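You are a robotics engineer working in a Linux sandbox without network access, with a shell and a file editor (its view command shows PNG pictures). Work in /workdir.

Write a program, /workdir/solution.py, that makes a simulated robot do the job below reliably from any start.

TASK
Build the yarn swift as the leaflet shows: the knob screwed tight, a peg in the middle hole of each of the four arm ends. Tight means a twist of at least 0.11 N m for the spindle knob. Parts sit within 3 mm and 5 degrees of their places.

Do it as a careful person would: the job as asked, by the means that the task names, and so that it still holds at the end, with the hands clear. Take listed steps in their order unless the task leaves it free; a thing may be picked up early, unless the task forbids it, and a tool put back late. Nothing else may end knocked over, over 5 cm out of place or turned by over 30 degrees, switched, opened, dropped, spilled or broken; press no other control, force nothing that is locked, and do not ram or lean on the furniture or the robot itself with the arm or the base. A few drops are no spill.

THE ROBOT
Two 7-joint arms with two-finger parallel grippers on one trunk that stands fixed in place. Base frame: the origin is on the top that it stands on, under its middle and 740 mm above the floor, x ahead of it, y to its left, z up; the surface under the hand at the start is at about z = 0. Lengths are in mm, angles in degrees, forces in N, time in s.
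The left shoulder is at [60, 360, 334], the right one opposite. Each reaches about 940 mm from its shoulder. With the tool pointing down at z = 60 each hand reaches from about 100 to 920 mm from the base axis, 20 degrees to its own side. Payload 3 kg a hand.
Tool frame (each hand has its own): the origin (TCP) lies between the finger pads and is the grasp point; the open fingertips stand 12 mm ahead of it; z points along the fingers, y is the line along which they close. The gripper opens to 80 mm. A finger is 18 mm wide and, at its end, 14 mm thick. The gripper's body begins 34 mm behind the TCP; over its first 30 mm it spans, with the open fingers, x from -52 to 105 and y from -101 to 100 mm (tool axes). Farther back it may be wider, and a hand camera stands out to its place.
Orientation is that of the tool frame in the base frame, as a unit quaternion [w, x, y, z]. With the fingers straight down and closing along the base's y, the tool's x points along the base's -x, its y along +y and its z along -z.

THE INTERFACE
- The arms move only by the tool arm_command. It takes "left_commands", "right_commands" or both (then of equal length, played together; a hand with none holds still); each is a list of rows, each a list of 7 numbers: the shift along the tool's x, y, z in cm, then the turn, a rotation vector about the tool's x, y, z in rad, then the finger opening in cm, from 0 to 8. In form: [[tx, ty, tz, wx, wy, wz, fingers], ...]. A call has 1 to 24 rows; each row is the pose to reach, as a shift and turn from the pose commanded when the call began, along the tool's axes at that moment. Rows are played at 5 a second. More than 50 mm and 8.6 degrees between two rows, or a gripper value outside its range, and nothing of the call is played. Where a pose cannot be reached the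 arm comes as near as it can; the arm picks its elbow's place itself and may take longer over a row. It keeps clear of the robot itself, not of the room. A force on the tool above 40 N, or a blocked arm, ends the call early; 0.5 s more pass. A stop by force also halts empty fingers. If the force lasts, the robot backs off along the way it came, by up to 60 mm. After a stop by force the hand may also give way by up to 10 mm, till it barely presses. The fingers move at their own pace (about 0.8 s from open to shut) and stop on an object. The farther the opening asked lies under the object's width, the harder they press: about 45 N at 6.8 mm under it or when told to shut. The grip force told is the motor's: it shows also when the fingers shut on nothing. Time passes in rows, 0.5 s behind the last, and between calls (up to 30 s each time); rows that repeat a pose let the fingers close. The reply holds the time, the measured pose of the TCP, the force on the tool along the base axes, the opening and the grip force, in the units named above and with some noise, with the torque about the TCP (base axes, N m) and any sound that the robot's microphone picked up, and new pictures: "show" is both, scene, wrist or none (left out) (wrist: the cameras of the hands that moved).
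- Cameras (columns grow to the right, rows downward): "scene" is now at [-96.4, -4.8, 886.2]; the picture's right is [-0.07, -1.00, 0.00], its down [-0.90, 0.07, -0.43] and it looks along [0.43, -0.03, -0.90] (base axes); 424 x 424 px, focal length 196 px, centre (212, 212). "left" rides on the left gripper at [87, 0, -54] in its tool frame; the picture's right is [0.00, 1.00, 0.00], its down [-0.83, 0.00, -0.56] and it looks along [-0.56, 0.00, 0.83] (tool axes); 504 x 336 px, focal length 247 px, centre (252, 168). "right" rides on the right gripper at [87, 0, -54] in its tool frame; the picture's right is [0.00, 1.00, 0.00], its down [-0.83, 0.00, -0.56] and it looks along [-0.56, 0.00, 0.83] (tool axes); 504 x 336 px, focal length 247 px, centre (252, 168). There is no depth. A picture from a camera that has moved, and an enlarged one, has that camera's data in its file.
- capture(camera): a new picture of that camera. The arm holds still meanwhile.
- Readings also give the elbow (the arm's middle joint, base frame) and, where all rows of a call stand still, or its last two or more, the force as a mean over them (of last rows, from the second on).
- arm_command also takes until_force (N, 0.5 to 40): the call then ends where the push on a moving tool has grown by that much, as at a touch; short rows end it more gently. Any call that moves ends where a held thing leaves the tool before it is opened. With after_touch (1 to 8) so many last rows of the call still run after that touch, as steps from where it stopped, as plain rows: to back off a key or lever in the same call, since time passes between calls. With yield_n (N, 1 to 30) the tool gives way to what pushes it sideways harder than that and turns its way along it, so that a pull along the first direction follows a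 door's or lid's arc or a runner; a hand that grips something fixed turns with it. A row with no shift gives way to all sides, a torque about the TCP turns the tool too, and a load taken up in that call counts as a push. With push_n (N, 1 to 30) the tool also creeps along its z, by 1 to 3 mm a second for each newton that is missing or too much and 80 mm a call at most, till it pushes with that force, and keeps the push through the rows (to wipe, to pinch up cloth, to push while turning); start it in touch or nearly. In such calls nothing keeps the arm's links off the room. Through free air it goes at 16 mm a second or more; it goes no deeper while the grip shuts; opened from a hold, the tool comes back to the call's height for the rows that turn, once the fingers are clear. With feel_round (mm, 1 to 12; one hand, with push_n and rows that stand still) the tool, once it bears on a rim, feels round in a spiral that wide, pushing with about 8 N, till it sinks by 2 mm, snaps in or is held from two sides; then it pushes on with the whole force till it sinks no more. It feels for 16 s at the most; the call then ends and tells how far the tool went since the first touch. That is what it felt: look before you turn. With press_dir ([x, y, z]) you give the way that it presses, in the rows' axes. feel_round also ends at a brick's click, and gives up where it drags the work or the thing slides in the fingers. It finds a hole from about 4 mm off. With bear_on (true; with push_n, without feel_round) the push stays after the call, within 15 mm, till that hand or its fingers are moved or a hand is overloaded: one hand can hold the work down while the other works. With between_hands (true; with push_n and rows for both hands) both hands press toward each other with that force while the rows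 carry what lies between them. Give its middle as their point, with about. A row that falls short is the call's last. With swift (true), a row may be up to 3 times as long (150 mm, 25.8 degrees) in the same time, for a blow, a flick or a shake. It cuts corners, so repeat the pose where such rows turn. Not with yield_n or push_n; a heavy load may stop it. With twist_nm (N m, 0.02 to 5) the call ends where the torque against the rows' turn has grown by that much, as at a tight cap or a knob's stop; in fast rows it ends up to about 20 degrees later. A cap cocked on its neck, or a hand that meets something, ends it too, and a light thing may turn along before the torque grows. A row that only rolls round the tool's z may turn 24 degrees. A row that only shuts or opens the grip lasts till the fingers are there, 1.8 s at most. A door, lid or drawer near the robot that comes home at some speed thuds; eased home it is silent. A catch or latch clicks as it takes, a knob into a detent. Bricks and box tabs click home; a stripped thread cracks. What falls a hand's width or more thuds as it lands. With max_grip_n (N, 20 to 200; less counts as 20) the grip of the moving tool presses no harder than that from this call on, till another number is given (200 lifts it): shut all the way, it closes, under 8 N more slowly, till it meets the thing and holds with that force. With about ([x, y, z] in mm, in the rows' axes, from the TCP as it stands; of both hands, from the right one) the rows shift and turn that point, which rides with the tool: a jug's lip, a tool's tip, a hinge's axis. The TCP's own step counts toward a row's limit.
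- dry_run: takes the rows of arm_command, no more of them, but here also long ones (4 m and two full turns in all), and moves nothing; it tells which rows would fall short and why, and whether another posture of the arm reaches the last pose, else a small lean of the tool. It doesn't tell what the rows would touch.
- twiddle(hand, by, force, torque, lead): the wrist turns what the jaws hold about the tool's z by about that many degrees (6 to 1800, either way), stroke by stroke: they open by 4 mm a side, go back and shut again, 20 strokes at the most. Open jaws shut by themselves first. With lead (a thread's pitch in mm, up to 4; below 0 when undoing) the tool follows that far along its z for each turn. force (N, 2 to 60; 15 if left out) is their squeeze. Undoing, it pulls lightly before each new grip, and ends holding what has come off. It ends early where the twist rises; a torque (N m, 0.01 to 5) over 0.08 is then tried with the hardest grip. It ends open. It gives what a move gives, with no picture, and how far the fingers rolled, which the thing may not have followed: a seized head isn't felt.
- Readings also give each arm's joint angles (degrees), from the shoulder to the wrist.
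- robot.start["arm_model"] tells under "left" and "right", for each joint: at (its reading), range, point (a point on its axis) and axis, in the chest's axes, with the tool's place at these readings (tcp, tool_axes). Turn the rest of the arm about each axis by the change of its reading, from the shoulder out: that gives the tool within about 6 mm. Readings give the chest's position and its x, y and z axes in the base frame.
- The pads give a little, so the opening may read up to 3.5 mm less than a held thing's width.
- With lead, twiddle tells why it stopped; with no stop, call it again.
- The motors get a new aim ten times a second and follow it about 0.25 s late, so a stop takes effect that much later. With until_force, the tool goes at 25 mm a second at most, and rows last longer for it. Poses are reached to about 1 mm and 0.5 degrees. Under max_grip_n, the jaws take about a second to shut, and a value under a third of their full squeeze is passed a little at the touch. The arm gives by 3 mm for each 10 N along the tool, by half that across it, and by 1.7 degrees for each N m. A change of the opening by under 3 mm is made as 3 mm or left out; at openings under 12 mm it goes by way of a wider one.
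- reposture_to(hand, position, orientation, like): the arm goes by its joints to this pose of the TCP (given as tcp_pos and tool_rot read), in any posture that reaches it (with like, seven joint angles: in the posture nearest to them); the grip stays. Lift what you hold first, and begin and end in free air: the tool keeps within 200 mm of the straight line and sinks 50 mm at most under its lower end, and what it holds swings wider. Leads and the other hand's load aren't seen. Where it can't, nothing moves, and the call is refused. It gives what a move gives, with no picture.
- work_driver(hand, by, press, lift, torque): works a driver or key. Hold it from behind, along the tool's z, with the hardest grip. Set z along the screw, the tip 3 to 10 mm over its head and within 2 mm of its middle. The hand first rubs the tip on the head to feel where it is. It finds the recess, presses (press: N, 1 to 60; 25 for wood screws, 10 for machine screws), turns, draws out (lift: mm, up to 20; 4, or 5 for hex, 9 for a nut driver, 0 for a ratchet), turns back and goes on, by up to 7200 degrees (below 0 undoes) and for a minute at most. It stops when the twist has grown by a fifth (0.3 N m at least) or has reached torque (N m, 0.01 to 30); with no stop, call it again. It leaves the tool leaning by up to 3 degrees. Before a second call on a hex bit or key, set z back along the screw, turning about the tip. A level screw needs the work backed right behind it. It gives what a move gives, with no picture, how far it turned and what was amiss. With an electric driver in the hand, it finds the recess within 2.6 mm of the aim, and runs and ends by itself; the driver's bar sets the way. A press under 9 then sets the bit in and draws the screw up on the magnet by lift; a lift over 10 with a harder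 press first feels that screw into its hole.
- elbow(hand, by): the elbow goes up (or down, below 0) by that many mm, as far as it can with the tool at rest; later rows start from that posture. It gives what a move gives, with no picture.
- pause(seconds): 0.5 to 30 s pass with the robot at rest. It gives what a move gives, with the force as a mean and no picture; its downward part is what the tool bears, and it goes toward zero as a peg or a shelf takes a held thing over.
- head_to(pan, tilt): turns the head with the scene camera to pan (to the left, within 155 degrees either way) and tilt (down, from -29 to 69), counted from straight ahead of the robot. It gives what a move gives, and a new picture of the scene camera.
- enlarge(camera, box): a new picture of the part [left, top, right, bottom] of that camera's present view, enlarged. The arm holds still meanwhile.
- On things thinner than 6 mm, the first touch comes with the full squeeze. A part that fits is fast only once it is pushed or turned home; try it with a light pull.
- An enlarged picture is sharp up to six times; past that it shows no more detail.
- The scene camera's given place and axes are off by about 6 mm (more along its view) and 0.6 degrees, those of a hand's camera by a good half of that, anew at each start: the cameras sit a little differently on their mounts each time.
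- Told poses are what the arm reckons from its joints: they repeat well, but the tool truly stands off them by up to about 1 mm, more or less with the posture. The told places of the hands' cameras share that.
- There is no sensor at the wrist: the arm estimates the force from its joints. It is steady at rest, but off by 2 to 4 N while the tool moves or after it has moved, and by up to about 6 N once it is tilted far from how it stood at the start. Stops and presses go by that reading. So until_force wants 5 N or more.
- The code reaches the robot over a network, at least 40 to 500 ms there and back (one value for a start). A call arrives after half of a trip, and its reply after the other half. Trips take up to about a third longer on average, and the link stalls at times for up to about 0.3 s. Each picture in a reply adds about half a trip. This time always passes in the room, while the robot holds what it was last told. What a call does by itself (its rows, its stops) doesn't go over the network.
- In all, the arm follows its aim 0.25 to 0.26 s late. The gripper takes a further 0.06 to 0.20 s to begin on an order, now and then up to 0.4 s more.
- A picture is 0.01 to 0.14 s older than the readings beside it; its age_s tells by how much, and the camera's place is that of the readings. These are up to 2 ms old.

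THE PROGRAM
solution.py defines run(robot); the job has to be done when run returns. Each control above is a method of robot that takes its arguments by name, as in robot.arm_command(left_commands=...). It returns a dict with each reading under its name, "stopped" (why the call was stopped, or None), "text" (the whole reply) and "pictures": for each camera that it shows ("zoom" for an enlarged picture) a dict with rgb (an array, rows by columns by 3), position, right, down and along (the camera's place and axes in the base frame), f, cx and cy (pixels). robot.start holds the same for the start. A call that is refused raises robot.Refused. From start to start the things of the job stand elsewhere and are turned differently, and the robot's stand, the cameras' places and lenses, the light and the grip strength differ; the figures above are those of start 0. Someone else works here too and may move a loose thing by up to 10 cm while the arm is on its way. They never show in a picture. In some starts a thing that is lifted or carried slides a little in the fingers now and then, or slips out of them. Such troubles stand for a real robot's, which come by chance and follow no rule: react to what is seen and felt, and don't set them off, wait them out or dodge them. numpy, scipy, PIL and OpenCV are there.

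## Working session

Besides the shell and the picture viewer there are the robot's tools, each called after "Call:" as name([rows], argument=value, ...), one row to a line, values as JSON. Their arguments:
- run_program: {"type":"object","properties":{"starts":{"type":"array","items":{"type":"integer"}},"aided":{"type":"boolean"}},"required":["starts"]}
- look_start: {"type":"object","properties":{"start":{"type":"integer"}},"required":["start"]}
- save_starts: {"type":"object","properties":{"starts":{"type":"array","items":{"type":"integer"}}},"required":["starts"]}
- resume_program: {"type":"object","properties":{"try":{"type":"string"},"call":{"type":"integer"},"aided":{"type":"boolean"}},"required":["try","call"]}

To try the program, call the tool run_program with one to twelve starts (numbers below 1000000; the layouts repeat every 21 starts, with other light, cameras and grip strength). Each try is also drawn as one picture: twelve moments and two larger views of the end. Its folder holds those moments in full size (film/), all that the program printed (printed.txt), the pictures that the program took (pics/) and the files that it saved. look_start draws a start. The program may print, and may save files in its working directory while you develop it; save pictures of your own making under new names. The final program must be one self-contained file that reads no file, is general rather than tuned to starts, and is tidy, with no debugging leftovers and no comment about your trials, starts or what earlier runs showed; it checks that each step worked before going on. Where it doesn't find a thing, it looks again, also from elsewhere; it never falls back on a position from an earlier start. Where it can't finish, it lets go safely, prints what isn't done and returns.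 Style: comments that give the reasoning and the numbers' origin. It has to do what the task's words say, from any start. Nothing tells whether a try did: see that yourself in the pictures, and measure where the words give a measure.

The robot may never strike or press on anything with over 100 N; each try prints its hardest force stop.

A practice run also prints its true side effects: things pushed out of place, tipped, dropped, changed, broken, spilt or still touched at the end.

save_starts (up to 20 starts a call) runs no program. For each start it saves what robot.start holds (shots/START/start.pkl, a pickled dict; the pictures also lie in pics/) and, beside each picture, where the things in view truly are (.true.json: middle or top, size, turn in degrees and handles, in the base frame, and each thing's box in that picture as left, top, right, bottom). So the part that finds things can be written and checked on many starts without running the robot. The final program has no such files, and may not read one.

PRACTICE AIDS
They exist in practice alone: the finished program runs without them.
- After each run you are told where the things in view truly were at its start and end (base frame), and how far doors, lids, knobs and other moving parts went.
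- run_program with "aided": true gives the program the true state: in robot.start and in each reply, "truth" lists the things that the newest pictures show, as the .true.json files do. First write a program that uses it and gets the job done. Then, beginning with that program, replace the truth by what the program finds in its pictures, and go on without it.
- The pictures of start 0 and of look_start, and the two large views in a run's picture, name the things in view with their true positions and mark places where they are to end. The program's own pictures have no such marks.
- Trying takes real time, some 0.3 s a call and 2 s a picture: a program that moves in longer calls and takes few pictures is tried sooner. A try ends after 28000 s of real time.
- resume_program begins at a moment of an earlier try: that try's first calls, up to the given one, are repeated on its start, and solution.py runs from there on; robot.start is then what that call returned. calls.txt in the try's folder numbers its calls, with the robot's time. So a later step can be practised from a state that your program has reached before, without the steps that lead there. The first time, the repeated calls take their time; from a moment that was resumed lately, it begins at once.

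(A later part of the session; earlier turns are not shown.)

```bash
cd /workdir && cat src/e_plan.py src/f_work.py
```

```text
# ---------------------------------------------------------------------------------------------
# Choosing grips
# ---------------------------------------------------------------------------------------------

# How a thing is gripped: its width between the pads, the height of the fingertips over its middle,
# the angle between yaws that suit it, the pitches and the distances of the grip from its hole
# (each with the best first). Leaning the hand by about 34 degrees takes the palm out of the
# spindle's way and puts the camera straight over the hole.
Grip = collections.namedtuple("Grip", "width tips yaw_step pitches offsets")
GRIPS = {
    FOOT: Grip(34, -4.0, 180, (36, 24, 12, 0, -15), (35, 55, 80)),
    ARM: Grip(28, -6.0, 180, (34, 20, 5, -15), (32, 55, 80)),
    SPACER: Grip(32, 5.0, 15, (34, 20, 0, -20, -35, -45), (0,)),
    WASHER: Grip(38, -2.8, 15, (32, 16, 0, -16), (0,)),
    KNOB: Grip(33, -4.5, 36, (0, 18, 34, -18, -35, -45), (0,)),
    PEG: Grip(15, 14.5, 15, (0, 18, -18, -35, -45), (0,)),
}
Plan = collections.namedtuple("Plan", "cost hand grip opening place")


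def grips_on(thing, room, upright=False):
    """The ways in which the fingers fit round a thing: cost, tool pose in the thing's frame, opening."""
    grip = GRIPS[thing.shape]
    ways = itertools.product((UPRIGHT, FLIPPED), range(0, 360, grip.yaw_step),
                             enumerate(grip.pitches[:1] if upright else grip.pitches), enumerate(grip.offsets))
    for up, yaw, (rank, pitch), (far, offset) in ways:
        # The pad's lowest corner is 12 mm ahead of the TCP and 9 mm beside it.
        height = grip.tips + 12 * np.cos(np.radians(pitch)) + 9 * abs(np.sin(np.radians(pitch)))
        local = pose_of(up @ turn(Z, yaw) @ [offset, 0, height], up @ tool_rotation(yaw, pitch))
        tool = thing.pose @ local
        if tool[2, 2] > -0.5:
            continue
        # A thing that lies on its side or leans has to be taken higher up.
        higher = max(0.0, -room.over_floor(carry(tool, hand_points(grip.width + 12))))
        if higher > (10 if abs(thing.pose[2, 2]) < 0.8 else 2):
            continue
        tool = shifted(tool, higher * Z)
        for spare, doubt in ((12, 0), (6, 4)):
            cost = room.crowding(carry(tool, hand_points(grip.width + spare)))
            if cost < np.inf:
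                yield cost + doubt + rank + 2 * far + higher / 2, inverse(thing.pose) @ tool, grip.width + spare
                break


def alike(shape, pose):
    """All poses, for a round thing every 30 degrees, in which a thing sits as it does in this one."""
    flips = (UPRIGHT, FLIPPED) if shape in (SPACER, WASHER) else (UPRIGHT,)
    yaws = range(0, 360, 180 if shape in (FOOT, ARM) else 30)
    return [pose @ pose_of(rotation=turn(Z, yaw) @ flip) for yaw in yaws for flip in flips]


def best_place(hand, room, grip, opening, goals, drop):
    """The cheapest way to bring a gripped thing to one of its goals, as cost and tool pose. The
    hand may stay up to drop mm short of it, where the thing slides the rest of the way."""
    best = (np.inf, None)
    for goal in goals:
        tool = goal @ grip
        cost = hand.strain(tool)
        if cost < best[0]:
            points = carry(tool, hand_points(opening))
            short = max(0.0, room.lift(points, 3))
            if short <= drop:
                cost += max(0, short - 3) + room.crowding(points + Z * (short + 3)) / 2
                best = min(best, (cost, tool), key=first)
    return best


def plans(hands, room, thing, goals, drop, upright=False):
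    """Ways to take a thing to one of its goals, the best first."""
    picks = [(cost + hand.strain(tool) + room.crowding(hand.forearm(tool)), hand, grip, opening)
             for cost, grip, opening in grips_on(thing, room, upright)
             for hand, tool in itertools.product(hands, [thing.pose @ grip])]
    found = []
    for cost, hand, grip, opening in sorted(picks, key=first):
        if cost == np.inf or sum(plan.cost < cost + 2 for plan in found) >= 6:
            break
        more, place = best_place(hand, room, grip, opening, goals, drop)
        if place is not None:
            found.append(Plan(cost + more, hand, grip, opening, place))
    return sorted(found, key=first)


def free_spots(bench, thing, rest, planned):
    """Poses on the board in which a thing lies well clear of the others and of what is planned."""
    rotation, height, _ = rest
    room = Room(bench, bench.besides(thing) + planned)
    gaps, spots = room.gaps(), bench.places(10)
    spots = spots[bench.on_board(spots, 22)] + Z * height
    along = heading(bench.board[:3, 0])
    found = []
    for yaw in (along, along + 90) if thing.shape in (FOOT, ARM) or rotation is SIDEWAYS else (0,):
        outline = thing.shape.skin[::len(thing.shape.skin) // 80, :3] @ (turn(Z, yaw) @ rotation).T
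        points = spots[:, None] + outline
        gap = gaps[room.cells(points)].min(axis=1)
        borne = bench.on_board(points.reshape(-1, 3)).reshape(len(spots), -1).mean(axis=1)
        scores = np.minimum(gap, 60) + 60 * borne - 0.03 * np.linalg.norm(spots - thing.position, axis=1)
        found += [(scores[i], pose_of(spots[i], turn(Z, yaw) @ rotation))
                  for i in np.flatnonzero((gap > 12) & (borne > 0.75))]
    return spaced_out(found, 60, 3)


# ---------------------------------------------------------------------------------------------
# Looking, fetching and putting down
# ---------------------------------------------------------------------------------------------

class NoWay(Trouble):
    """No grip takes a thing from where it lies to where it is wanted."""


class Worker:
    """The two hands at the bench. One works at a time while the other waits at its side."""

    def __init__(self, robot):
        self.robot, self.bench = robot, Bench()
        self.hands = [Hand(robot, "right"), Hand(robot, "left")]
        self.head_correction = np.eye(4)

    def room(self, *without):
        return Room(self.bench, [thing for thing in self.bench.things if thing not in without])

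    def travel(self, hand, goal, opening=None):
        """Straight up as far as the way needs, across, and straight down."""
        room = self.room(hand.held)
        points = hand.points() if opening is None else np.vstack([hand.points(), hand_points(opening)])
        way = [hand.aim] + hand.path(hand.aim, goal, 15, 4)
        lifts = [headroom(room, np.vstack([carry(pose, points), hand.forearm(pose)])) for pose in way]
        level = max(pose[2, 3] + lift for pose, lift in zip(way, lifts)) if max(lifts) > 0 else 0
        mm, degrees = (40, 8) if hand.held is None else (28, 6)
        if level > hand.aim[2, 3]:
            hand.glide(shifted(hand.aim, Z * (level - hand.aim[2, 3])), mm / 2)
        if opening is not None:
            hand.opening = opening
        hand.glide(shifted(goal, Z * max(0, level - goal[2, 3])), mm, degrees)
        if level > goal[2, 3]:
            hand.glide(goal, mm / 2)

    def park(self, hand):
        """Out at its own side, an arm is clear of the other one and of the head's view."""
        if not hand.parked:
            self.travel(hand, pose_of((480, 400 * hand.outward, 300), tool_rotation(-45 * hand.outward)), 80)
            hand.glide(pose_of((420, 620 * hand.outward, 330), tool_rotation(0)))
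            hand.parked = True

    def use(self, hand):
        for other in self.hands:
            if other is not hand:
                self.park(other)
        return hand

    def hand_for(self, point):
        """The hand that is at work if the point is near the middle, else the one on that side."""
        return max(self.hands, key=lambda hand: hand.outward * point[1] + 80 * (not hand.parked))

    def look_at(self, hand, point, yaw, pitch, distance):
        pose = viewpoint(point, yaw, pitch, distance)
        lift = headroom(self.room(), carry(pose, hand_points(80)))
        self.travel(hand, shifted(pose, Z * max(0, lift)), 80)
        return hand.look()

    def views(self, hand, point, pitches, distance, yaws=range(0, 360, 30)):
        """Pictures of a point at several pitches, from the side where the hand has most ease."""
        room = self.room()

        def cost(yaw):
            poses = [viewpoint(point, yaw, pitch, distance) for pitch in pitches]
            return sum(min(hand.strain(pose), 99) + max(0, headroom(room, carry(pose, hand_points(80)))) / 10
                       for pose in poses)

        yaw = min(yaws, key=cost)
        return [self.look_at(hand, point, yaw, pitch, distance) for pitch in pitches]

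    def survey(self):
        """Look the bench over from the head, in three enlargements."""
        bench = self.bench
        for hand in self.hands:
            self.park(hand)
        whole = Picture(self.robot.head_to(pan=0, tilt=57)["pictures"]["scene"])
        boxes = [whole.box_around(grid((230, 730), (y - 235, y + 235), [0])) for y in (-410, 0, 410)]
        tiles = [self.robot.enlarge(camera="scene", box=box)["pictures"]["zoom"] for box in boxes]
        picture = Picture(stitched(tiles), self.head_correction)
        if bench.board is None:
            boards = bench.search(picture, BOARD, 1, (), height=4)
            if not boards:
                raise Trouble("the board is not to be seen")
            bench.board = boards[0]
        bench.note_clutter(picture)
        bench.take_stock(picture, height=4)
        return picture

    def calibrate(self, overview):
        """Find how each hand camera truly sits, by views of the spindle's foot from all round,
        and then move the head's findings to agree with the hands'."""
        bench, base = self.bench, self.bench.base
        rough = base.position
        for hand in self.hands:
            self.use(hand)
            pictures, poses, guess = [], [], base.pose
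            for yaw, pitch, distance in ((0, 34, 230), (0, 0, 270), (90, 0, 270), (90, 34, 320),
                                         (180, 34, 230), (180, 0, 270), (90, 20, 230)):
                pictures.append(self.look_at(hand, guess[:3, 3], -hand.outward * yaw, pitch, distance))
                pose = home_in(pictures[-1:], BASE, guess, 12 if poses else 30, 2.5, height=5)
                poses.append(refine(pictures[-1:], BASE, pose, deviations(10, 3)))
                guess = poses[0]
            hand.correction, pose = calibrate(pictures, BASE, poses)
            if support(pictures, BASE, pose) < FOUND:
                base.lost = True
                raise Trouble("the views of the spindle's foot do not agree")
            if hand is self.hands[0]:
                error = (pose[:3, 3] - rough) * [1, 1, 0]
                self.head_correction[:3, 3] += overview.told[:3, :3].T @ error
                bench.board = shifted(bench.board, error)
                bench.clutter += error
                for thing in bench.besides():
                    thing.put(shifted(thing.pose, error))
            base.put(pose_of([*pose[:2, 3], BOARD_TOP + 11], turn(Z, heading(pose[:3, 0]))))
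            bench.refresh(pictures[3:4])

    def find_lost(self):
        """First the head looks for what is lost, then the hands look where the head cannot."""
        def missing():
            return [thing for thing in self.bench.lost() if thing.shape not in FIXTURES]

        if missing():
            self.survey()
        for spot in grid((-100, -330, -560, 100, 330, 560), (590, 360), [0])[:, [1, 0, 2]]:
            if not missing():
                return
            hand = self.use(self.hand_for(spot))
            for picture in self.views(hand, spot, (34, 0), 330):
                self.bench.refresh([picture])

    def examine(self, thing):
        """Two close views of a loose thing, one from above and one aslant, which shows a lean."""
        hand = self.use(self.hand_for(thing.position))
        if thing.shape in (FOOT, ARM):      # across the picture's width, a bar is seen whole
            yaws = heading(thing.pose[:3, 0]) + np.array([-90, 90, -60, 60, -120, 120])
            pictures = self.views(hand, thing.position, (5, 34), 270, yaws)
        else:
            pictures = self.views(hand, thing.position, (0, 34), 200)
        self.bench.refresh(pictures, thing)
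        if thing.lost:
            raise Trouble(f"the {thing.shape.name} is not where it was")

    def confirm(self, hand, thing, tolerance):
        """Look again on the way down: someone may have moved the thing."""
        picture, others = hand.look(), self.bench.besides(thing)
        pose = refine([picture], thing.shape, thing.pose, deviations((3, 3, 0.7), (0.5, 0.5, 3)), others,
                      reaches=(10, 6, 4, 3))
        if quality([picture], thing.shape, pose, others) < 0.5 or apart(pose, thing.pose) > tolerance:
            thing.lost = True
            raise Trouble(f"the {thing.shape.name} has moved")
        thing.put(pose)

    def plan(self, thing, goals, drop=1.0, upright=False):
        for plan in plans(self.hands, self.room(thing), thing, goals, drop, upright)[:12]:
            pick = thing.pose @ plan.grip
            over, onto = (shifted(pose, Z * (200 - pose[2, 3])) for pose in (pick, plan.place))
            if plan.hand.reaches([over, pick, over, onto, plan.place]):
                return plan
        raise NoWay(f"there is no way to take the {thing.shape.name} as it lies")

    def grasp(self, thing, plan):
        hand = self.use(plan.hand)
        self.travel(hand, shifted(thing.pose @ plan.grip, 45 * Z), plan.opening)
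        self.confirm(hand, thing, 4)
        tool = thing.pose @ plan.grip
        hand.settle(shifted(tool, 40 * Z))
        if not hand.move(tool, until_force=8) and hand.pose[2, 3] > tool[2, 3] + 2.5:
            raise Trouble(f"the fingers met something on their way to the {thing.shape.name}")
        self.confirm(hand, thing, 2.5)
        hand.shut()
        # The pads give, so the opening may read 3.5 mm under the width.
        if not -4.5 < hand.width - GRIPS[thing.shape].width < 2:
            raise Trouble(f"the fingers did not shut on the {thing.shape.name}")
        hand.held = thing
        thing.put(thing.pose, hand)
        return hand

    def fit_in_hand(self, hand, picture):
        """How the thing sits in the fingers now. It can slide along the pads and turn between them."""
        thing, axes = hand.held, hand.pose[:3, :3]
        shape, pose = thing
        spread = deviations((3, 0.7, 3), (1, 5, 1))
        fit = refine([picture], shape, pose, spread, axes=axes, reaches=(8, 5, 3, 3))
        if quality([picture], shape, fit) < 0.8:
            spots = pose[:3, 3] + grid(span(14, 2), [0], span(14, 2)) @ axes.T
            rotations = [turn(axes[:, 1], angle) @ pose[:3, :3] for angle in span(24, 3)]
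            slid = best_fit([picture], shape, rotations, spots, 1.2, spread, axes=axes)
            fit = likeliest([picture], shape, [fit, slid])
        if quality([picture], shape, fit) < 0.45:
            raise Trouble(f"the {shape.name} cannot be made out in the fingers")
        thing.put(fit, hand)

    def release(self, hand, opening):
        thing = hand.held
        thing.put(thing.pose)
        hand.open(opening)

    def spots_for(self, thing, planned):
        """Goals for putting a thing down, by the ways that it can lie, the present one first for
        a bar. A peg cannot stand on its tenon."""
        rests = RESTS[thing.shape][thing.shape is PEG:]
        if thing.shape in (FOOT, ARM):
            rests = sorted(rests, key=lambda rest: angle_between(rest[0][2], thing.pose[2, :3]))
        for rest in rests:
            yield [pose for spot in free_spots(self.bench, thing, rest, planned)
                   for pose in alike(thing.shape, spot)]

    def put_down(self, hand, planned):
        """Lay what the hand holds on a free part of the board."""
        thing, opening = hand.held, GRIPS[hand.held.shape].width + 12
        for goals in self.spots_for(thing, planned):
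            _, tool = best_place(hand, self.room(thing), inverse(thing.local), opening, goals, 3)
            if tool is not None:
                self.travel(hand, shifted(tool, 20 * Z))
                hand.move(shifted(tool, -3 * Z), mm=3, until_force=6)
                self.release(hand, opening)
                return
        raise NoWay(f"there is no room to put the {thing.shape.name} down")

    def put_aside(self, thing, planned):
        self.examine(thing)
        for goals in self.spots_for(thing, planned):
            with contextlib.suppress(NoWay):
                plan = self.plan(thing, goals, 3)
                break
        else:
            raise NoWay(f"there is no way to put the {thing.shape.name} aside")
        hand = self.grasp(thing, plan)
        self.travel(hand, shifted(hand.aim, 40 * Z))
        self.fit_in_hand(hand, hand.look())
        self.put_down(hand, planned)


def headroom(room, points):
    """By how much points have to rise to travel safely: 20 mm from things, 30 mm over the ground."""
    return max(room.lift(points, 20), 30 - room.over_floor(points))
```

```bash
cd /workdir && cat src/g_job.py hook.py rp.py dv.py t12.py
```

```text
# ---------------------------------------------------------------------------------------------
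# The swift
# ---------------------------------------------------------------------------------------------

SPINDLE_TIP = 100 * Z      # in the frame of the foot that carries it
THREAD_PITCH = 1.25        # M8
THREAD_TURNS = 6.3         # from where the knob first rests on the thread to its seat


class Seat(Thing):
    """Where a part belongs, and how far above that it first meets the spindle or its hole."""

    def __init__(self, shape, carrier, position, rotation, entry):
        super().__init__(shape)
        self.local, self.carrier, self.lost = pose_of(position, rotation), carrier, False
        self.entry, self.part = entry, None


class Builder(Worker):
    def __init__(self, robot):
        super().__init__(robot)
        base = self.bench.base

        def on_spindle(shape, height, rotation=UPRIGHT):
            return Seat(shape, base, height * Z, rotation, SPINDLE_TIP[2] - height - shape.skin[:, 2].min())

        # Heights of the parts' middles: feet 22 mm thick, spacer 40, washers 8, arms 18, knob 21.
        self.wheel = on_spindle(ARM, 68, turn(Z, 45))      # the arms turn freely, as one
        upper_arm = Seat(ARM, self.wheel, (0, 0, 0), turn(Z, 90) @ FLIPPED, self.wheel.entry)
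        self.stack = [on_spindle(FOOT, 0, turn(Z, 90) @ FLIPPED), on_spindle(SPACER, 31),
                      on_spindle(WASHER, 55), self.wheel, upper_arm, on_spindle(WASHER, 81)]
        self.knob = on_spindle(KNOB, 96.5)
        self.holes = [Seat(PEG, self.wheel, 155 * out + 43.5 * Z, UPRIGHT, 16) for out in circle(4)]
        self.seats = self.stack + [self.knob] + self.holes
        self.tight = False

    def planned(self, thing):
        """The bars that will be on the spindle by the time a thing is needed."""
        bars = (FOOT,) if thing.shape in (FOOT, SPACER, ARM) else (FOOT, ARM)
        return [seat for seat in self.stack if seat.shape in bars]

    def begin(self):
        overview = self.survey()
        if self.bench.base.lost:
            raise Trouble("the foot with the spindle is not to be seen")
        self.calibrate(overview)

    def locate_swift(self, picture):
        """The foot is light and shifts a little with each part, and the arms turn at a touch."""
        bench, base = self.bench, self.bench.base
        others = bench.besides(base)
        spread = deviations((3, 3, 0.2), (0, 0, 2))
        pose = refine([picture], BASE, base.pose, spread, others, reaches=(8, 5, 3, 2))
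        if quality([picture], BASE, pose, others) < FOUND:
            pose = home_in([picture], BASE, base.pose, 110, 5, others, height=0.2)
            if quality([picture], BASE, pose, others) < FOUND:
                raise Trouble("the swift is not where it was")
        base.put(pose)
        arms = [seat.part for seat in self.stack if seat.shape is ARM and seat.part]
        if arms:
            def likeness(angle):
                return sum(match(picture, ARM, turn(Z, angle) @ arm.pose[:3, :3], arm.position[None], 2.0,
                                 by_colour=False)[0] for arm in arms) - abs(angle) / 900

            spin = max(span(90, 1.0), key=likeness)
            self.wheel.put(swung(self.wheel.pose, base.position, spin), base)
            arm = max(arms, key=lambda arm: picture.share(*arm, bench.besides(arm)))
            fit = refine([picture], *arm, deviations(0.5, (1, 1, 3)), bench.besides(arm))
            spin = wrap(heading(fit[:3, 0]) - heading(arm.pose[:3, 0]))
            self.wheel.put(swung(self.wheel.pose, base.position, spin), base)

    def choose(self, seat):
        """The loose part for a seat: the right way up, and the nearest, which is most in the way."""
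        self.find_lost()
        parts = self.bench.loose(seat.shape)
        if not parts:
            raise Trouble(f"no {seat.shape.name} is to be found")
        return min(parts, key=lambda part: apart(part.pose, self.bench.base.pose)
                   - 1000 * (seat.shape is ARM) * part.pose[2, 2] * seat.pose[2, 2])

    def clear_way(self, seat, part):
        """Put aside what lies where a bar is to go, or could not be gripped once it is there."""
        for thing in self.bench.loose(ARM, SPACER, WASHER, KNOB, PEG):
            if thing is part or apart(thing.pose, seat.pose) > 400:
                continue
            points = carry(inverse(seat.pose) @ thing.pose, thing.shape.skin[:, :3])
            later = Room(self.bench, self.bench.besides(thing, part) + [seat])
            barred = any(grips_on(thing, self.room(thing, part))) and not any(grips_on(thing, later))
            if seat.shape.depth_inside(points).max() > -8 or barred:
                self.put_aside(thing, self.planned(thing))

    def fetch(self, seat):
        """Get the part for a seat into a hand, with a grip that also suits putting it on."""
        part = self.choose(seat)
        if seat.shape in (FOOT, ARM):
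            self.clear_way(seat, part)
        self.examine(part)
        try:
            plan = self.plan(part, alike(*seat), self.drop(seat), upright=seat is self.knob)
        except NoWay:
            # Moved to a free place, it can be taken afresh. If it is hemmed in, its neighbour goes.
            if not any(grips_on(part, self.room(part))):
                part = min((thing for thing in self.bench.loose(*GRIPS) if thing is not part),
                           key=lambda thing: -part.shape.depth_inside(
                               carry(inverse(part.pose) @ thing.pose, thing.shape.skin[:, :3])).max())
            self.put_aside(part, self.planned(part))
            raise
        return self.grasp(part, plan), plan

    @staticmethod
    def drop(seat):
        """How far a part may slide down by itself when it is let go."""
        return 1 if seat.shape in (KNOB, PEG) else 10

    def take_aim(self, hand, seat, plan):
        """Hold the part beside the spindle or the hole and see both in one picture, so that the
        camera's errors cancel. Returns the tool pose that has the part on its seat."""
        part, bench = hand.held, self.bench
        if seat.shape in (FOOT, ARM):
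            aside = 42 * plan.place[:3, 1]
        else:
            aside = -(14 if seat.shape is PEG else 38) * unit(plan.place[:3, 0] * [1, 1, 0])
        self.travel(hand, shifted(plan.place, aside + Z * (seat.entry + 14)))
        picture = hand.look()
        self.fit_in_hand(hand, picture)
        if seat.shape is PEG:
            arms = [other.part for other in self.stack if other.shape is ARM]
            host = max(arms, key=lambda arm: abs(arm.pose[:3, 0] @ (seat.position - arm.position)))
            mouth = seat.position - 34.5 * Z
            pose = home_in([picture], *host, 8, 1.2, bench.besides(host), turning=0.7)
        else:
            self.locate_swift(picture)
            host, mouth = bench.base, carry(bench.base.pose, SPINDLE_TIP)
            pose = host.pose
        close = hand.zoom(picture, mouth, 22)
        pose = refine([close], host.shape, pose, deviations((1.5, 1.5, 0.1), 0), bench.besides(host),
                      reaches=(14, 8, 5, 4))
        goal = shifted(seat.pose, (carry(pose @ inverse(host.pose), mouth) - mouth) * [1, 1, 0])
        tools = [pose @ inverse(part.local) for pose in alike(seat.shape, goal)]
        return min(tools, key=lambda tool: np.linalg.norm(tool[:3, :3] - plan.place[:3, :3]))

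    def insert(self, hand, tool, entry, end):
        """Lower the part in steps of 3 mm, which the arm's give limits to 10 N, until it is end mm
        from the tool pose. Where it catches, it is lifted and tried a little to one side."""
        hand.settle(shifted(tool, Z * (entry + 4)))
        middle = offset = np.zeros(3)
        caught_at, tries = np.inf, 0
        while True:
            height = hand.pose[2, 3] - tool[2, 3]
            if height < end + 0.8:
                return
            hand.move(shifted(tool, offset + Z * max(height - 3, end - 0.5)), mm=1.6)
            sunk = hand.pose[2, 3] - tool[2, 3]
            if sunk < height - 1.2:
                continue
            if sunk < end + 2.5:
                return
            if sunk < caught_at - 2.5:
                middle, caught_at, tries = offset, sunk, 0
            tries += 1
            if tries > (36 if sunk > entry - 3 else 12):
                raise Trouble(f"the {hand.held.shape.name} does not go on")
            # A sunflower spiral covers the plane evenly, with about 0.9 mm between its points.
            offset = middle + 0.5 * np.sqrt(tries) * turn(Z, 137.5 * tries) @ X
            hand.move(shifted(hand.aim, Z * (sunk + 2 - hand.aim[2, 3] + tool[2, 3])))
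            hand.move(shifted(tool, offset + Z * (sunk + 2)))

    def sits(self, seat, picture):
        """Whether a picture shows a part on its seat, within 2.5 mm and 4 degrees."""
        others = self.bench.besides(seat.part)
        pose = refine([picture], *seat, deviations((0.7, 0.7, 3), 2), others, reaches=(6, 4, 3, 2))
        return (quality([picture], seat.shape, pose, others) > 0.5 and apart(pose, seat.pose) < 2.5
                and angle_between(pose[:3, 2], seat.pose[:3, 2]) < 4)

    def inspect(self, hand, seat):
        """Look at a part that has been put on, aslant so that its height shows."""
        picture, = self.views(hand, seat.position, (0,), 230)
        self.locate_swift(picture)
        if not self.sits(seat, picture):
            part, seat.part = seat.part, None
            part.put(part.pose)
            part.lost = True
            raise Trouble(f"the {seat.shape.name} does not sit in its place")

    def mount(self, seat):
        if seat.part is not None:
            return self.inspect(self.use(self.hand_for(seat.position)), seat)
        hand, plan = self.fetch(seat)
        part = hand.held
        tool = self.take_aim(hand, seat, plan)
        short = self.room(part).lift(carry(tool, hand_points(plan.opening)), 3)
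        self.insert(hand, tool, seat.entry, np.clip(short, 0, self.drop(seat)))
        self.release(hand, plan.opening)
        seat.part = part
        part.put(seat.pose, seat)
        self.inspect(hand, seat)

    def screw_knob(self):
        hand, plan = self.fetch(self.knob)
        part = hand.held
        tool = self.take_aim(hand, self.knob, plan)
        travel = THREAD_PITCH * THREAD_TURNS
        self.insert(hand, tool, self.knob.entry, travel)
        axis = self.bench.base.position
        self.release(hand, 45)
        self.knob.part = part
        part.put(part.pose, self.knob)
        height = hand.pose[2, 3]
        yaw = hand.coordinates(hand.aim)[3]
        turned = 0
        for stroke in range(16):
            start = yaw + 36 * round((hand.easiest_yaw(axis) + 108 - yaw) / 36)
            tool = pose_of([*axis[:2], height - THREAD_PITCH * min(turned / 360, THREAD_TURNS)], tool_rotation(start))
            hand.glide(tool)
            hand.shut()
            hand.move(shifted(tool, -5 * Z), mm=2)
            end = shifted(swung(hand.aim, axis, -216), -0.6 * THREAD_PITCH * Z)
            free = hand.move(end, degrees=8 if turned < 360 * (THREAD_TURNS - 1.8) else 3, twist_nm=0.2)
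            yaw = hand.coordinates(hand.pose)[3]
            turned += start - yaw
            print('stroke', stroke, round(turned), hand.pose[:3, 3], hand.force, hand.torque, hand.reply["stopped"])
            if not free:
                for _ in range(4):
                    hand.note(self.robot.pause(seconds=0.5))
                    print('   ', hand.pose[:3, 3], hand.force, hand.torque, hand.coordinates(hand.pose)[3])
                self.tight = turned > 360 * (THREAD_TURNS - 1.2)
            hand.move(shifted(hand.aim, Z * (hand.pose[2, 3] - hand.aim[2, 3])))
            hand.open(45)
            if self.tight:
                break
        part.put(self.knob.pose, self.knob)

    def next_hole(self):
        """The hole nearest to the rack comes last: a peg there would be in the hand's way."""
        pegs = np.mean([peg.position for peg in self.bench.things if peg.shape is RACK], axis=0)
        return max((hole for hole in self.holes if hole.part is None),
                   key=lambda hole: np.linalg.norm(hole.position - pegs))

    def recover(self):
        for hand in self.hands:
            if hand.held is not None:
                self.put_down(hand, self.planned(hand.held))
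            elif hand.opening == 0:
                hand.open(min(80, round(hand.width) + 12))

    def persist(self, step, *arguments):
        """Try a step up to eight times, with the hands emptied in between."""
        for attempt in range(8):
            try:
                if attempt:
                    self.recover()
                return step(*arguments)
            except Trouble as trouble:
                print(f"Once more: {trouble}.")
        raise Trouble("a step has failed eight times")

    def build(self):
        self.persist(self.begin)
        for seat in self.stack:
            self.persist(self.mount, seat)
        self.persist(self.screw_knob)
        for _ in self.holes:
            self.persist(self.mount, self.next_hole())


def run(robot):
    builder = Builder(robot)
    try:
        builder.build()
    except Trouble as trouble:
        print(f"Stopped: {trouble}.")
    for hand in builder.hands:
        builder.park(hand)


# ---- development hook (not part of the final program) ----
import pickle as _pk, time as _tm, traceback as _tb
np.set_printoptions(precision=1, suppress=True, linewidth=200)
_LOG = []; _N = [0]; _OUT = []
def _p(*a):
    _OUT.append(f"[{_N[0]}] " + " ".join(str(x) for x in a))
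_print = print
def print(*a):
    _p(*a)
    if str(a[0]).startswith(("Once", "Stop", "Not", "The", "Done")): _print(f"[{_N[0]}]", *a)
def _d(p): return f"{p[:3,3]} yaw {heading(p[:3,0]):.1f} tilt {angle_between(p[:3,2],Z):.1f}"
class _Rec:
    def __init__(s, robot): s._r = robot; s.start = robot.start; s.Refused = robot.Refused; s._keep("start", {}, robot.start)
    def _keep(s, name, k, r):
        r = dict(r); r["pictures"] = {c: {a: b for a, b in p.items() if a != "rgb"} for c, p in (r.get("pictures") or {}).items()}
        _LOG.append((name, k, r))
    def __getattr__(s, name):
        def call(**k):
            r = getattr(s._r, name)(**k); _N[0] += 1; s._keep(name, k, r); return r
        return call
def _wrap(cls, name, after=None, before=None):
    f = getattr(cls, name)
    def g(self, *a, **k):
        b = before(self, *a, **k) if before else None
        r = f(self, *a, **k)
        if after: after(self, r, b, *a, **k)
        return r
    setattr(cls, name, g)
_wrap(Worker, "survey", lambda s, r, b: _p("survey lost:", [t.shape.name for t in s.bench.lost()]))
_wrap(Worker, "calibrate", lambda s, r, b, *a: _p("cal", [h.correction[:3, 3] for h in s.hands], _d(s.bench.base.pose), "head", s.head_correction[:3, 3], "lost", [t.shape.name for t in s.bench.lost()]))
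_wrap(Worker, "examine", lambda s, r, b, t: _p("examine", t.shape.name, _d(t.pose), "moved", t.position - b[:3, 3], "lost", [t.shape.name for t in s.bench.lost()]), lambda s, t: t.pose)
_wrap(Worker, "confirm", lambda s, r, b, h, t, tol: _p("  confirm", t.position - b[:3, 3]), lambda s, h, t, tol: t.pose)
_wrap(Worker, "plan", lambda s, r, b, t, *a, **k: _p(f"  plan {r.hand.side} cost {r.cost:.1f} open {r.opening} pick", r.hand.coordinates(t.pose @ r.grip), "place", r.hand.coordinates(r.place)))
_wrap(Worker, "grasp", lambda s, r, b, t, pl: _p("  grasped", r.width, r.reply[r.side + "_joint angles"]))
def _inhand(s, r, b, h, pic):
    d = inverse(h.held.local) @ b
    _p("  in hand", h.held.local[:3, 3] - b[:3, 3], np.degrees(cv2.Rodrigues(h.held.local[:3, :3] @ b[:3, :3].T)[0].ravel()), f"q {quality([pic], *h.held):.2f}")
_wrap(Worker, "fit_in_hand", _inhand, lambda s, h, pic: h.held.local)
_wrap(Worker, "put_down", lambda s, r, b, h, pl: _p("  put down", b.shape.name, _d(b.pose)), lambda s, h, pl: h.held)
_wrap(Builder, "locate_swift", lambda s, r, b, pic: _p("  swift", _d(s.bench.base.pose), f"q {quality([pic], *s.bench.base, s.bench.besides(s.bench.base)):.2f} wheel {heading(s.wheel.local[:3,0]):.1f}"))
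_wrap(Builder, "take_aim", lambda s, r, b, h, seat, pl: _p("  aim", (r @ h.held.local)[:3, 3] - seat.position))
def _ins(s, r, b, h, tool, entry, end):
    zs = [l[2][h.side + "_tcp_pos"][2] - tool[2, 3] for l in _LOG[b + 1:] if l[0] == "arm_command"]
    ups = [f"{a:.0f}" for a, c in zip(zs[3:], zs[4:]) if c > a + 1]
    _p(f"  inserted entry {entry:.0f} end {end:.1f} at {zs[-1]:.1f} off", (h.pose[:3, 3] - tool[:3, 3])[:2], "caught", ups, h.reply[h.side + "_joint angles"])
_wrap(Builder, "insert", _ins, lambda s, *a: _N[0])
def _sits(s, r, b, seat, pic):
    o = s.bench.besides(seat.part); pose = refine([pic], *seat, deviations((0.7, 0.7, 3), 2), o, reaches=(6, 4, 3, 2))
    _p("  sits", seat.shape.name, r, pose[:3, 3] - seat.position, f"tilt {angle_between(pose[:3,2], seat.pose[:3,2]):.1f} q {quality([pic], seat.shape, pose, o):.2f}")
_wrap(Builder, "sits", _sits)
_run = run
def run(robot):
    t = _tm.process_time()
    try: _run(_Rec(robot))
    except Exception: _print(_tb.format_exc()[-900:]); _p(_tb.format_exc())
    finally:
        _print(f"calls {_N[0]} cpu {_tm.process_time() - t:.0f}")
        if not globals().get("_REPLAY"):
            _pk.dump(_LOG, open("log.pkl", "wb")); open("trace.txt", "w").write("\n".join(_OUT) + "\n")
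"""Replay a recorded run offline: from rp import *; R=Run('runs/019_start0'); R.pic(n) ..."""
import pickle,sys,os,time,json
import numpy as np
from PIL import Image
def source(path=None):
    return open(path).read() if path else ''.join(open('/workdir/src/'+f).read() for f in sorted(os.listdir('/workdir/src')) if f.endswith('.py'))
class Halt(BaseException): pass
class Run:
    def __init__(s,d):
        s.d=d if d.startswith('/') else '/workdir/runs/'+d; s.log=pickle.load(open(s.d+'/log.pkl','rb'))
        fs=sorted((f for f in os.listdir(s.d+'/pics') if f.endswith('.png') and not f.startswith('000_')),key=lambda f:int(f.split('_')[0]))
        s.file=dict(zip(s.pics(1),fs)); s.file.update({(0,c):f'000_{c}.png' for c in ('scene','left','right')})
    def reply(s,n):
        r=dict(s.log[n][2]); r['pictures']={c:dict(p,rgb=np.array(Image.open(s.d+'/pics/'+s.file[n,c]).convert('RGB'))) for c,p in r['pictures'].items()}
        return r
    def pics(s,a=0,b=None): return [(n,c) for n,l in list(enumerate(s.log))[a:b] for c in l[2]['pictures']]
    def state(s,stop,current=False):
        """run the run's own program up to call `stop`; returns (namespace, builder)"""
        ns={'_REPLAY':True}; src=source() if current else open(s.d+'/solution.py').read().split('# ---- development hook')[0]
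        open('/tmp/rsrc.py','w').write(src); exec(compile(src,'/tmp/rsrc.py','exec'),ns); ns['print']=lambda *a:None
        run=s
        class Rb:
            n=0; start=run.reply(0); Refused=RuntimeError
            def __getattr__(r,name):
                def call(**k):
                    Rb.n+=1
                    if Rb.n>stop: raise Halt()
                    assert run.log[Rb.n][0]==name,(Rb.n,name,run.log[Rb.n][0])
                    return run.reply(Rb.n)
                return call
        b=ns['Builder'](Rb())
        try: b.build()
        except Halt: pass
        return ns,b
import pickle,sys,time,os
import numpy as np
src=''.join(open('/workdir/src/'+f).read() for f in sorted(os.listdir('/workdir/src')) if f.endswith('.py'))
open('/tmp/allsrc.py','w').write(src)
exec(compile(src,'/tmp/allsrc.py','exec'))
from PIL import Image
np.set_printoptions(precision=2,suppress=True,linewidth=200)
def load(s): return pickle.load(open(f'/workdir/runs/018_start{s}/data.pkl','rb'))
def toolpose(d):
    q=d['rot']; return pose_of(d['tcp'],Rotation.from_quat([q[1],q[2],q[3],q[0]]).as_matrix())
def handpic(d,corr=np.eye(4)): return Picture(d['pic'],corr,toolpose(d),d['g'])
def draw(p,items,sc=2,others=()):
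    im=cv2.resize(np.clip(p.rgb,0,255).astype(np.uint8),None,fx=sc,fy=sc,interpolation=cv2.INTER_CUBIC)
    for k,(shape,pose) in enumerate(items):
        pts,n,b,_,_=p.outline(shape,pose,others); m=p.shows(pts); pts,b=pts[m],b[m]
        for u,bb in zip(p.project(pts)[0],b):
            cv2.circle(im,tuple(int(round(v)) for v in ((u+.5)*sc-.5)*16),12,(0,255,0) if bb else (255,0,255),-1,cv2.LINE_AA,4)
    return im
def sheet(ims,cols,out='/tmp/a.png'):
    h=max(i.shape[0] for i in ims); w=max(i.shape[1] for i in ims)
    M=np.zeros((h*((len(ims)+cols-1)//cols),w*cols,3),np.uint8)
    for k,i in enumerate(ims): M[k//cols*h:k//cols*h+i.shape[0],k%cols*w:k%cols*w+i.shape[1]]=i
    Image.fromarray(M).save(out)
def desc(p): return f"{p[:3,3]} yaw {heading(p[:3,0]):.2f} tilt {angle_between(p[:3,2],Z):.2f}"
Y0={1:-70,8:30,26:-20,27:-20,49:-20,23:-20}
SH={'cross foot':FOOT,'swift arm':ARM,'nylon washer':WASHER,'swift spacer':SPACER,'spindle knob':KNOB,'yarn peg':PEG,'swift foot with spindle':BASE,'grey project board':BOARD}
def tpose(t):
    c=np.array(t['centre'],float); S=SH[t['name']]
    if S is BASE: c[2]=22
    if S is BOARD: c[2]=5.5
    if S is PEG: c[2]=65.5
    if S is KNOB: c[2]-=0.5
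    up=(t['tilt']>90)
    return pose_of(c,turn(Z,t['yaw'])@turn(X,180 if up else 0))
import json
def truths(s):
    L=json.load(open(f'/workdir/shots/{s%21}/pics/000_scene.true.json'))['things']
    return [(SH[t['name']],tpose(t)) for t in L if t['name'] in SH]
def stitched(D,cast=(0,0)):
    ts=[d['pic'] for d in D if d['lab']=='tile']; f=min(t['f'] for t in ts)
    lo=np.min([-np.array([t['cx'],t['cy']])*f/t['f'] for t in ts],0); hi=np.max([(424-np.array([t['cx'],t['cy']]))*f/t['f'] for t in ts],0)
    size=tuple(int(v) for v in hi-lo); im=np.zeros((size[1],size[0],3),np.uint8)
    for t in ts:
        k=f/t['f']; o=-lo-k*np.array([t['cx'],t['cy']])+.5*k-.5
        cv2.warpAffine(t['rgb'],np.array([[k,0,o[0]],[0,k,o[1]]]),size,im,cv2.INTER_LINEAR,cv2.BORDER_TRANSPARENT)
    return Picture(dict(ts[0],rgb=im,f=f,cx=-lo[0],cy=-lo[1]))
def filepic(path,corr=np.eye(4)):
    j=json.load(open(path+'.json')); j['rgb']=np.array(Image.open(path+'.png').convert('RGB')); return Picture(j,corr)
from dv import *
from rp import Run
R=Run('019_start0')
def hp(R,n,corr=np.eye(4)):
    r=R.reply(n); c=list(r['pictures'])[0]; m=n
    while R.log[m][0]!='arm_command': m-=1
    rr=R.log[m][2]; h=list(rr['pictures'])[0]; q=rr[h+'_tool_rot']
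    return Picture(r['pictures'][c],corr,pose_of(rr[h+'_tcp_pos'],Rotation.from_quat([q[1],q[2],q[3],q[0]]).as_matrix()),rr[h+'_grip_width'])
if __name__=='__main__':
    ps=[hp(R,n) for n,c in R.pics(9,23)]
    T=pose_of((515,-20,22),turn(Z,90))
    own=[refine([p],BASE,home_in([p],BASE,T,12,2.5,height=5),deviations(10,3)) for p in ps]
    for p,o in zip(ps,own): print(desc(o),support([p],BASE,o))
    C,P=calibrate(ps,BASE,own); print(C[:3,3],desc(P),[round(support([p],BASE,P),2) for p in ps])
    sheet([draw(p,[(BASE,P)]) for p in ps[:4]],2)
```

```bash
cd /workdir && ls runs runs/019_start0 | head -60; ls pics | head; head -c 5000 runs/019_start0/trace.txt
```

```text
runs:
002_start0
003_start0
004_start0
004_start9
005_start0
006_start0
007_start0
008_start0
008_start5
009_start0
010_start0
011_start0
012_start0
013_start0
014_start0
015_start0
016_start1
016_start2
016_start3
016_start4
016_start5
016_start6
016_start7
016_start8
018_start1
018_start23
018_start26
018_start27
018_start49
018_start8
019_start0

runs/019_start0:
calls.txt
film
film.png
log.pkl
pics
printed.txt
solution.py
trace.txt
a.png
b.png
[8] survey lost: []
[22] Once more: the views of the spindle's foot do not agree.
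[28] survey lost: []
[42] Once more: the views of the spindle's foot do not agree.
[48] survey lost: []
[62] Once more: the views of the spindle's foot do not agree.
[68] survey lost: []
[82] Once more: the views of the spindle's foot do not agree.
[88] survey lost: []
[102] Once more: the views of the spindle's foot do not agree.
[108] survey lost: []
[138] cal [array([-1.1, -2.1, -7.4]), array([-0.3,  3.3,  1.5])] [514.7 -20.   21.9] yaw 90.2 tilt 0.0 head [  2.  -15.4  10. ] lost []
[144] examine washer [407.3 -56.2  15.1] yaw 0.2 tilt 0.9 moved [1.6 0.4 1.7] lost []
[145]   plan right cost 1.1 open 50 pick [407.5 -56.3  27.3 120.5  31.3  -0.7] place [ 510.  -410.    27.3   30.    32.     0. ]
[148]   confirm [-0.   0.1  1.1]
[155]   confirm [ 0.3 -0.1 -0.1]
[156]   grasped 36.7 [47.8, 27.4, -0.1, 132.2, -47.0, 41.5, -30.7]
[160]   in hand [0.1 0.3 0.3] [0.2 0.5 0.1] q 0.83
[165]   put down washer [ 510.2 -409.3   15.6] yaw -90.0 tilt 0.3
[170] examine cross foot [ 409.9 -315.3   22. ] yaw 90.3 tilt 179.9 moved [-2.8 -3.5  4.8] lost []
[171]   plan right cost 8.2 open 46 pick [ 409.5 -235.3   33.1   90.2   36.     0.1] place [435.8 -19.7  32.6 180.2  36.    0.1]
[173]   confirm [ 0.5 -0.1  0.8]
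[178]   confirm [0.2 0.3 0.2]
[179]   grasped 33.6 [35.2, 20.9, -5.7, 144.5, -44.4, 43.6, -20.2]
[182]   in hand [ 0.   0.4 -0.1] [-0.1  0.7 -0.1] q 0.94
[182]   swift [515.4 -19.2  21.6] yaw 90.3 tilt 0.1 q 0.70 wheel 45.0
[183]   aim [ 0.  0. -0.]
[226]   inserted entry 111 end 0.0 at 0.9 off [-0.5  0.8] caught ['85'] [41.5, 27.4, 1.4, 132.5, -107.7, 25.2, -34.1]
[230]   swift [514.9 -19.2  21.7] yaw 90.4 tilt 0.1 q 0.68 wheel 45.0
[230]   sits cross foot True [-0.1  0.6  0.3] tilt 1.0 q 0.73
[234] examine spacer [ 515.5 -230.2   30.7] yaw 0.6 tilt 0.3 moved [-0.6 -1.3  1.6] lost []
[237]   plan right cost 14.3 open 44 pick [ 515.4 -230.1   51.    45.9  -44.9    0.4] place [514.  -18.3  72.7 -14.9 -44.9  -0.3]
[239]   confirm [-0.1  0.  -0.2]
[242]   confirm [0.2 0.1 0.5]
[243]   grasped 30.2 [-13.3, 24.0, 24.7, 139.5, 135.9, 24.8, -172.4]
[247]   in hand [0.1 0.1 0.3] [ 0.3  1.3 -0.4] q 0.73
[247] Once more: the swift is not where it was.
[253]   put down spacer [ 420.1 -119.6   30.9] yaw 59.9 tilt 0.3
[258] examine spacer [ 420.3 -119.6   30.6] yaw 60.1 tilt 0.3 moved [ 0.1  0.  -0.3] lost []
[259]   plan right cost 15.1 open 44 pick [ 420.2 -119.7   51.5  120.4  -45.2    0.4] place [515.2 -18.1  73.4  90.5 -45.3   0. ]
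[261]   confirm [-0.  -0.   0.2]
[268]   confirm [ 0.1 -0.2  0.3]
[269]   grasped 31.0 [68.1, 34.3, -47.2, 136.2, 79.7, 72.1, -162.2]
[273]   in hand [-0.1  0.7 -0.1] [-0.4 -0.6  0.4] q 0.97
[273] Once more: the swift is not where it was.
[278]   put down spacer [ 420.6 -120.6   31.2] yaw 59.8 tilt 0.1
[283] examine spacer [ 420.3 -120.3   30.5] yaw 59.6 tilt 0.2 moved [-0.3  0.3 -0.7] lost []
[284]   plan right cost 12.3 open 44 pick [ 420.3 -120.4   51.3  104.5  -45.1   -0.1] place [514.9 -18.2  73.   45.3 -45.2  -0.1]
[286]   confirm [ 0.3 -0.   0.2]
[293]   confirm [-0.1  0.1  0.5]
[294]   grasped 30.2 [68.8, 30.1, -46.1, 142.3, 92.3, 64.6, -157.9]
[298]   in hand [-0.1 -0.1 -0.1] [-0.1 -0.7  0.2] q 0.90
[298]   swift [514.8 -19.3  21.2] yaw 90.3 tilt 0.2 q 0.78 wheel 45.0
[299]   aim [1.1 1.3 0. ]
[337]   inserted entry 89 end 10.0 at 9.5 off [-0.6  1.5] caught ['74'] [88.4, 37.9, -47.0, 128.2, 141.5, 29.0, -124.6]
[341]   swift [515.1 -17.6  21.3] yaw 90.3 tilt 0.2 q 0.65 wheel 45.0
[341]   sits spacer True [-0.4  0.3  0.9] tilt 0.8 q 0.67
[345] examine washer [ 515.1 -310.3   15.3] yaw -0.2 tilt 0.8 moved [-0.4  0.6  0.5] lost []
[346]   plan right cost 1.9 open 50 pick [ 515.2 -310.5   27.4  119.9   31.2   -0.2] place [515.  -17.8  88.5 120.2  31.9   0.2]
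[348]   confirm [0.3 0.1 1. ]
[351]   confirm [ 0.2  0.1 -0.1]
[352]   grasped 36.7 [72.0, 43.4, -49.2, 146.6, 7.9, 3.1, -96.1]
[356]   in hand [0.  1.1 0.5] [-0.4  0.8 -0.2] q 0.84
[356]   swift [515.  -17.7  21.4] yaw 90.5 tilt 0.2 q 0.76 wheel 45.0
[357]   aim [0.4 0.6 0. ]
[385]   inserted entry 49 end 0.0 at 1.4 off [ 0.5 -0.8] caught ['35', '35'] [98.6, 50.4, -56.3, 117.4, 16.6, 42.3, -83.3]
[389]   swift [515.5 -18.5  21.5] yaw 90.4 tilt 0.2 q 0.70 wheel 45.0
[389]   sits washer False [-0.  -0.2  2.6] tilt 1.0 q 0.92
[389] Once more: the washer does not sit in its place.
[395] survey lost: ['washer']
[407] examine washer [554.6 -52.8  14.9] yaw -0.0 tilt 0.0 moved [ 101.7 -111.7   -0.1] lost []
[413] examine arm [ 619.8 -256.6   20.8] yaw 90.3 tilt 0.3 moved [-1.1 -0.  -0.3] lost ['washer']
[414]   plan right cost 0.2 open 40 pick [ 619.6 -224.6   30.    90.2   33.7    0.2] place [ 619.9 -268.    29.    90.3   34.    -0. ]
[416]   confirm [ 0.6 -0.4  0.9]
[421]   confirm [ 0.1  0.4 -0.3]
[422]   grasped 27.6 [55.2, 47.8, -35.9, 109.9, -6.5, 44.4, -59.1]
[425]   in hand [-0.6  0.2  0.5] [-0.1  0.3 -0.1] q 0.91
[429]   put down arm [ 619.9 -300.4   2
```

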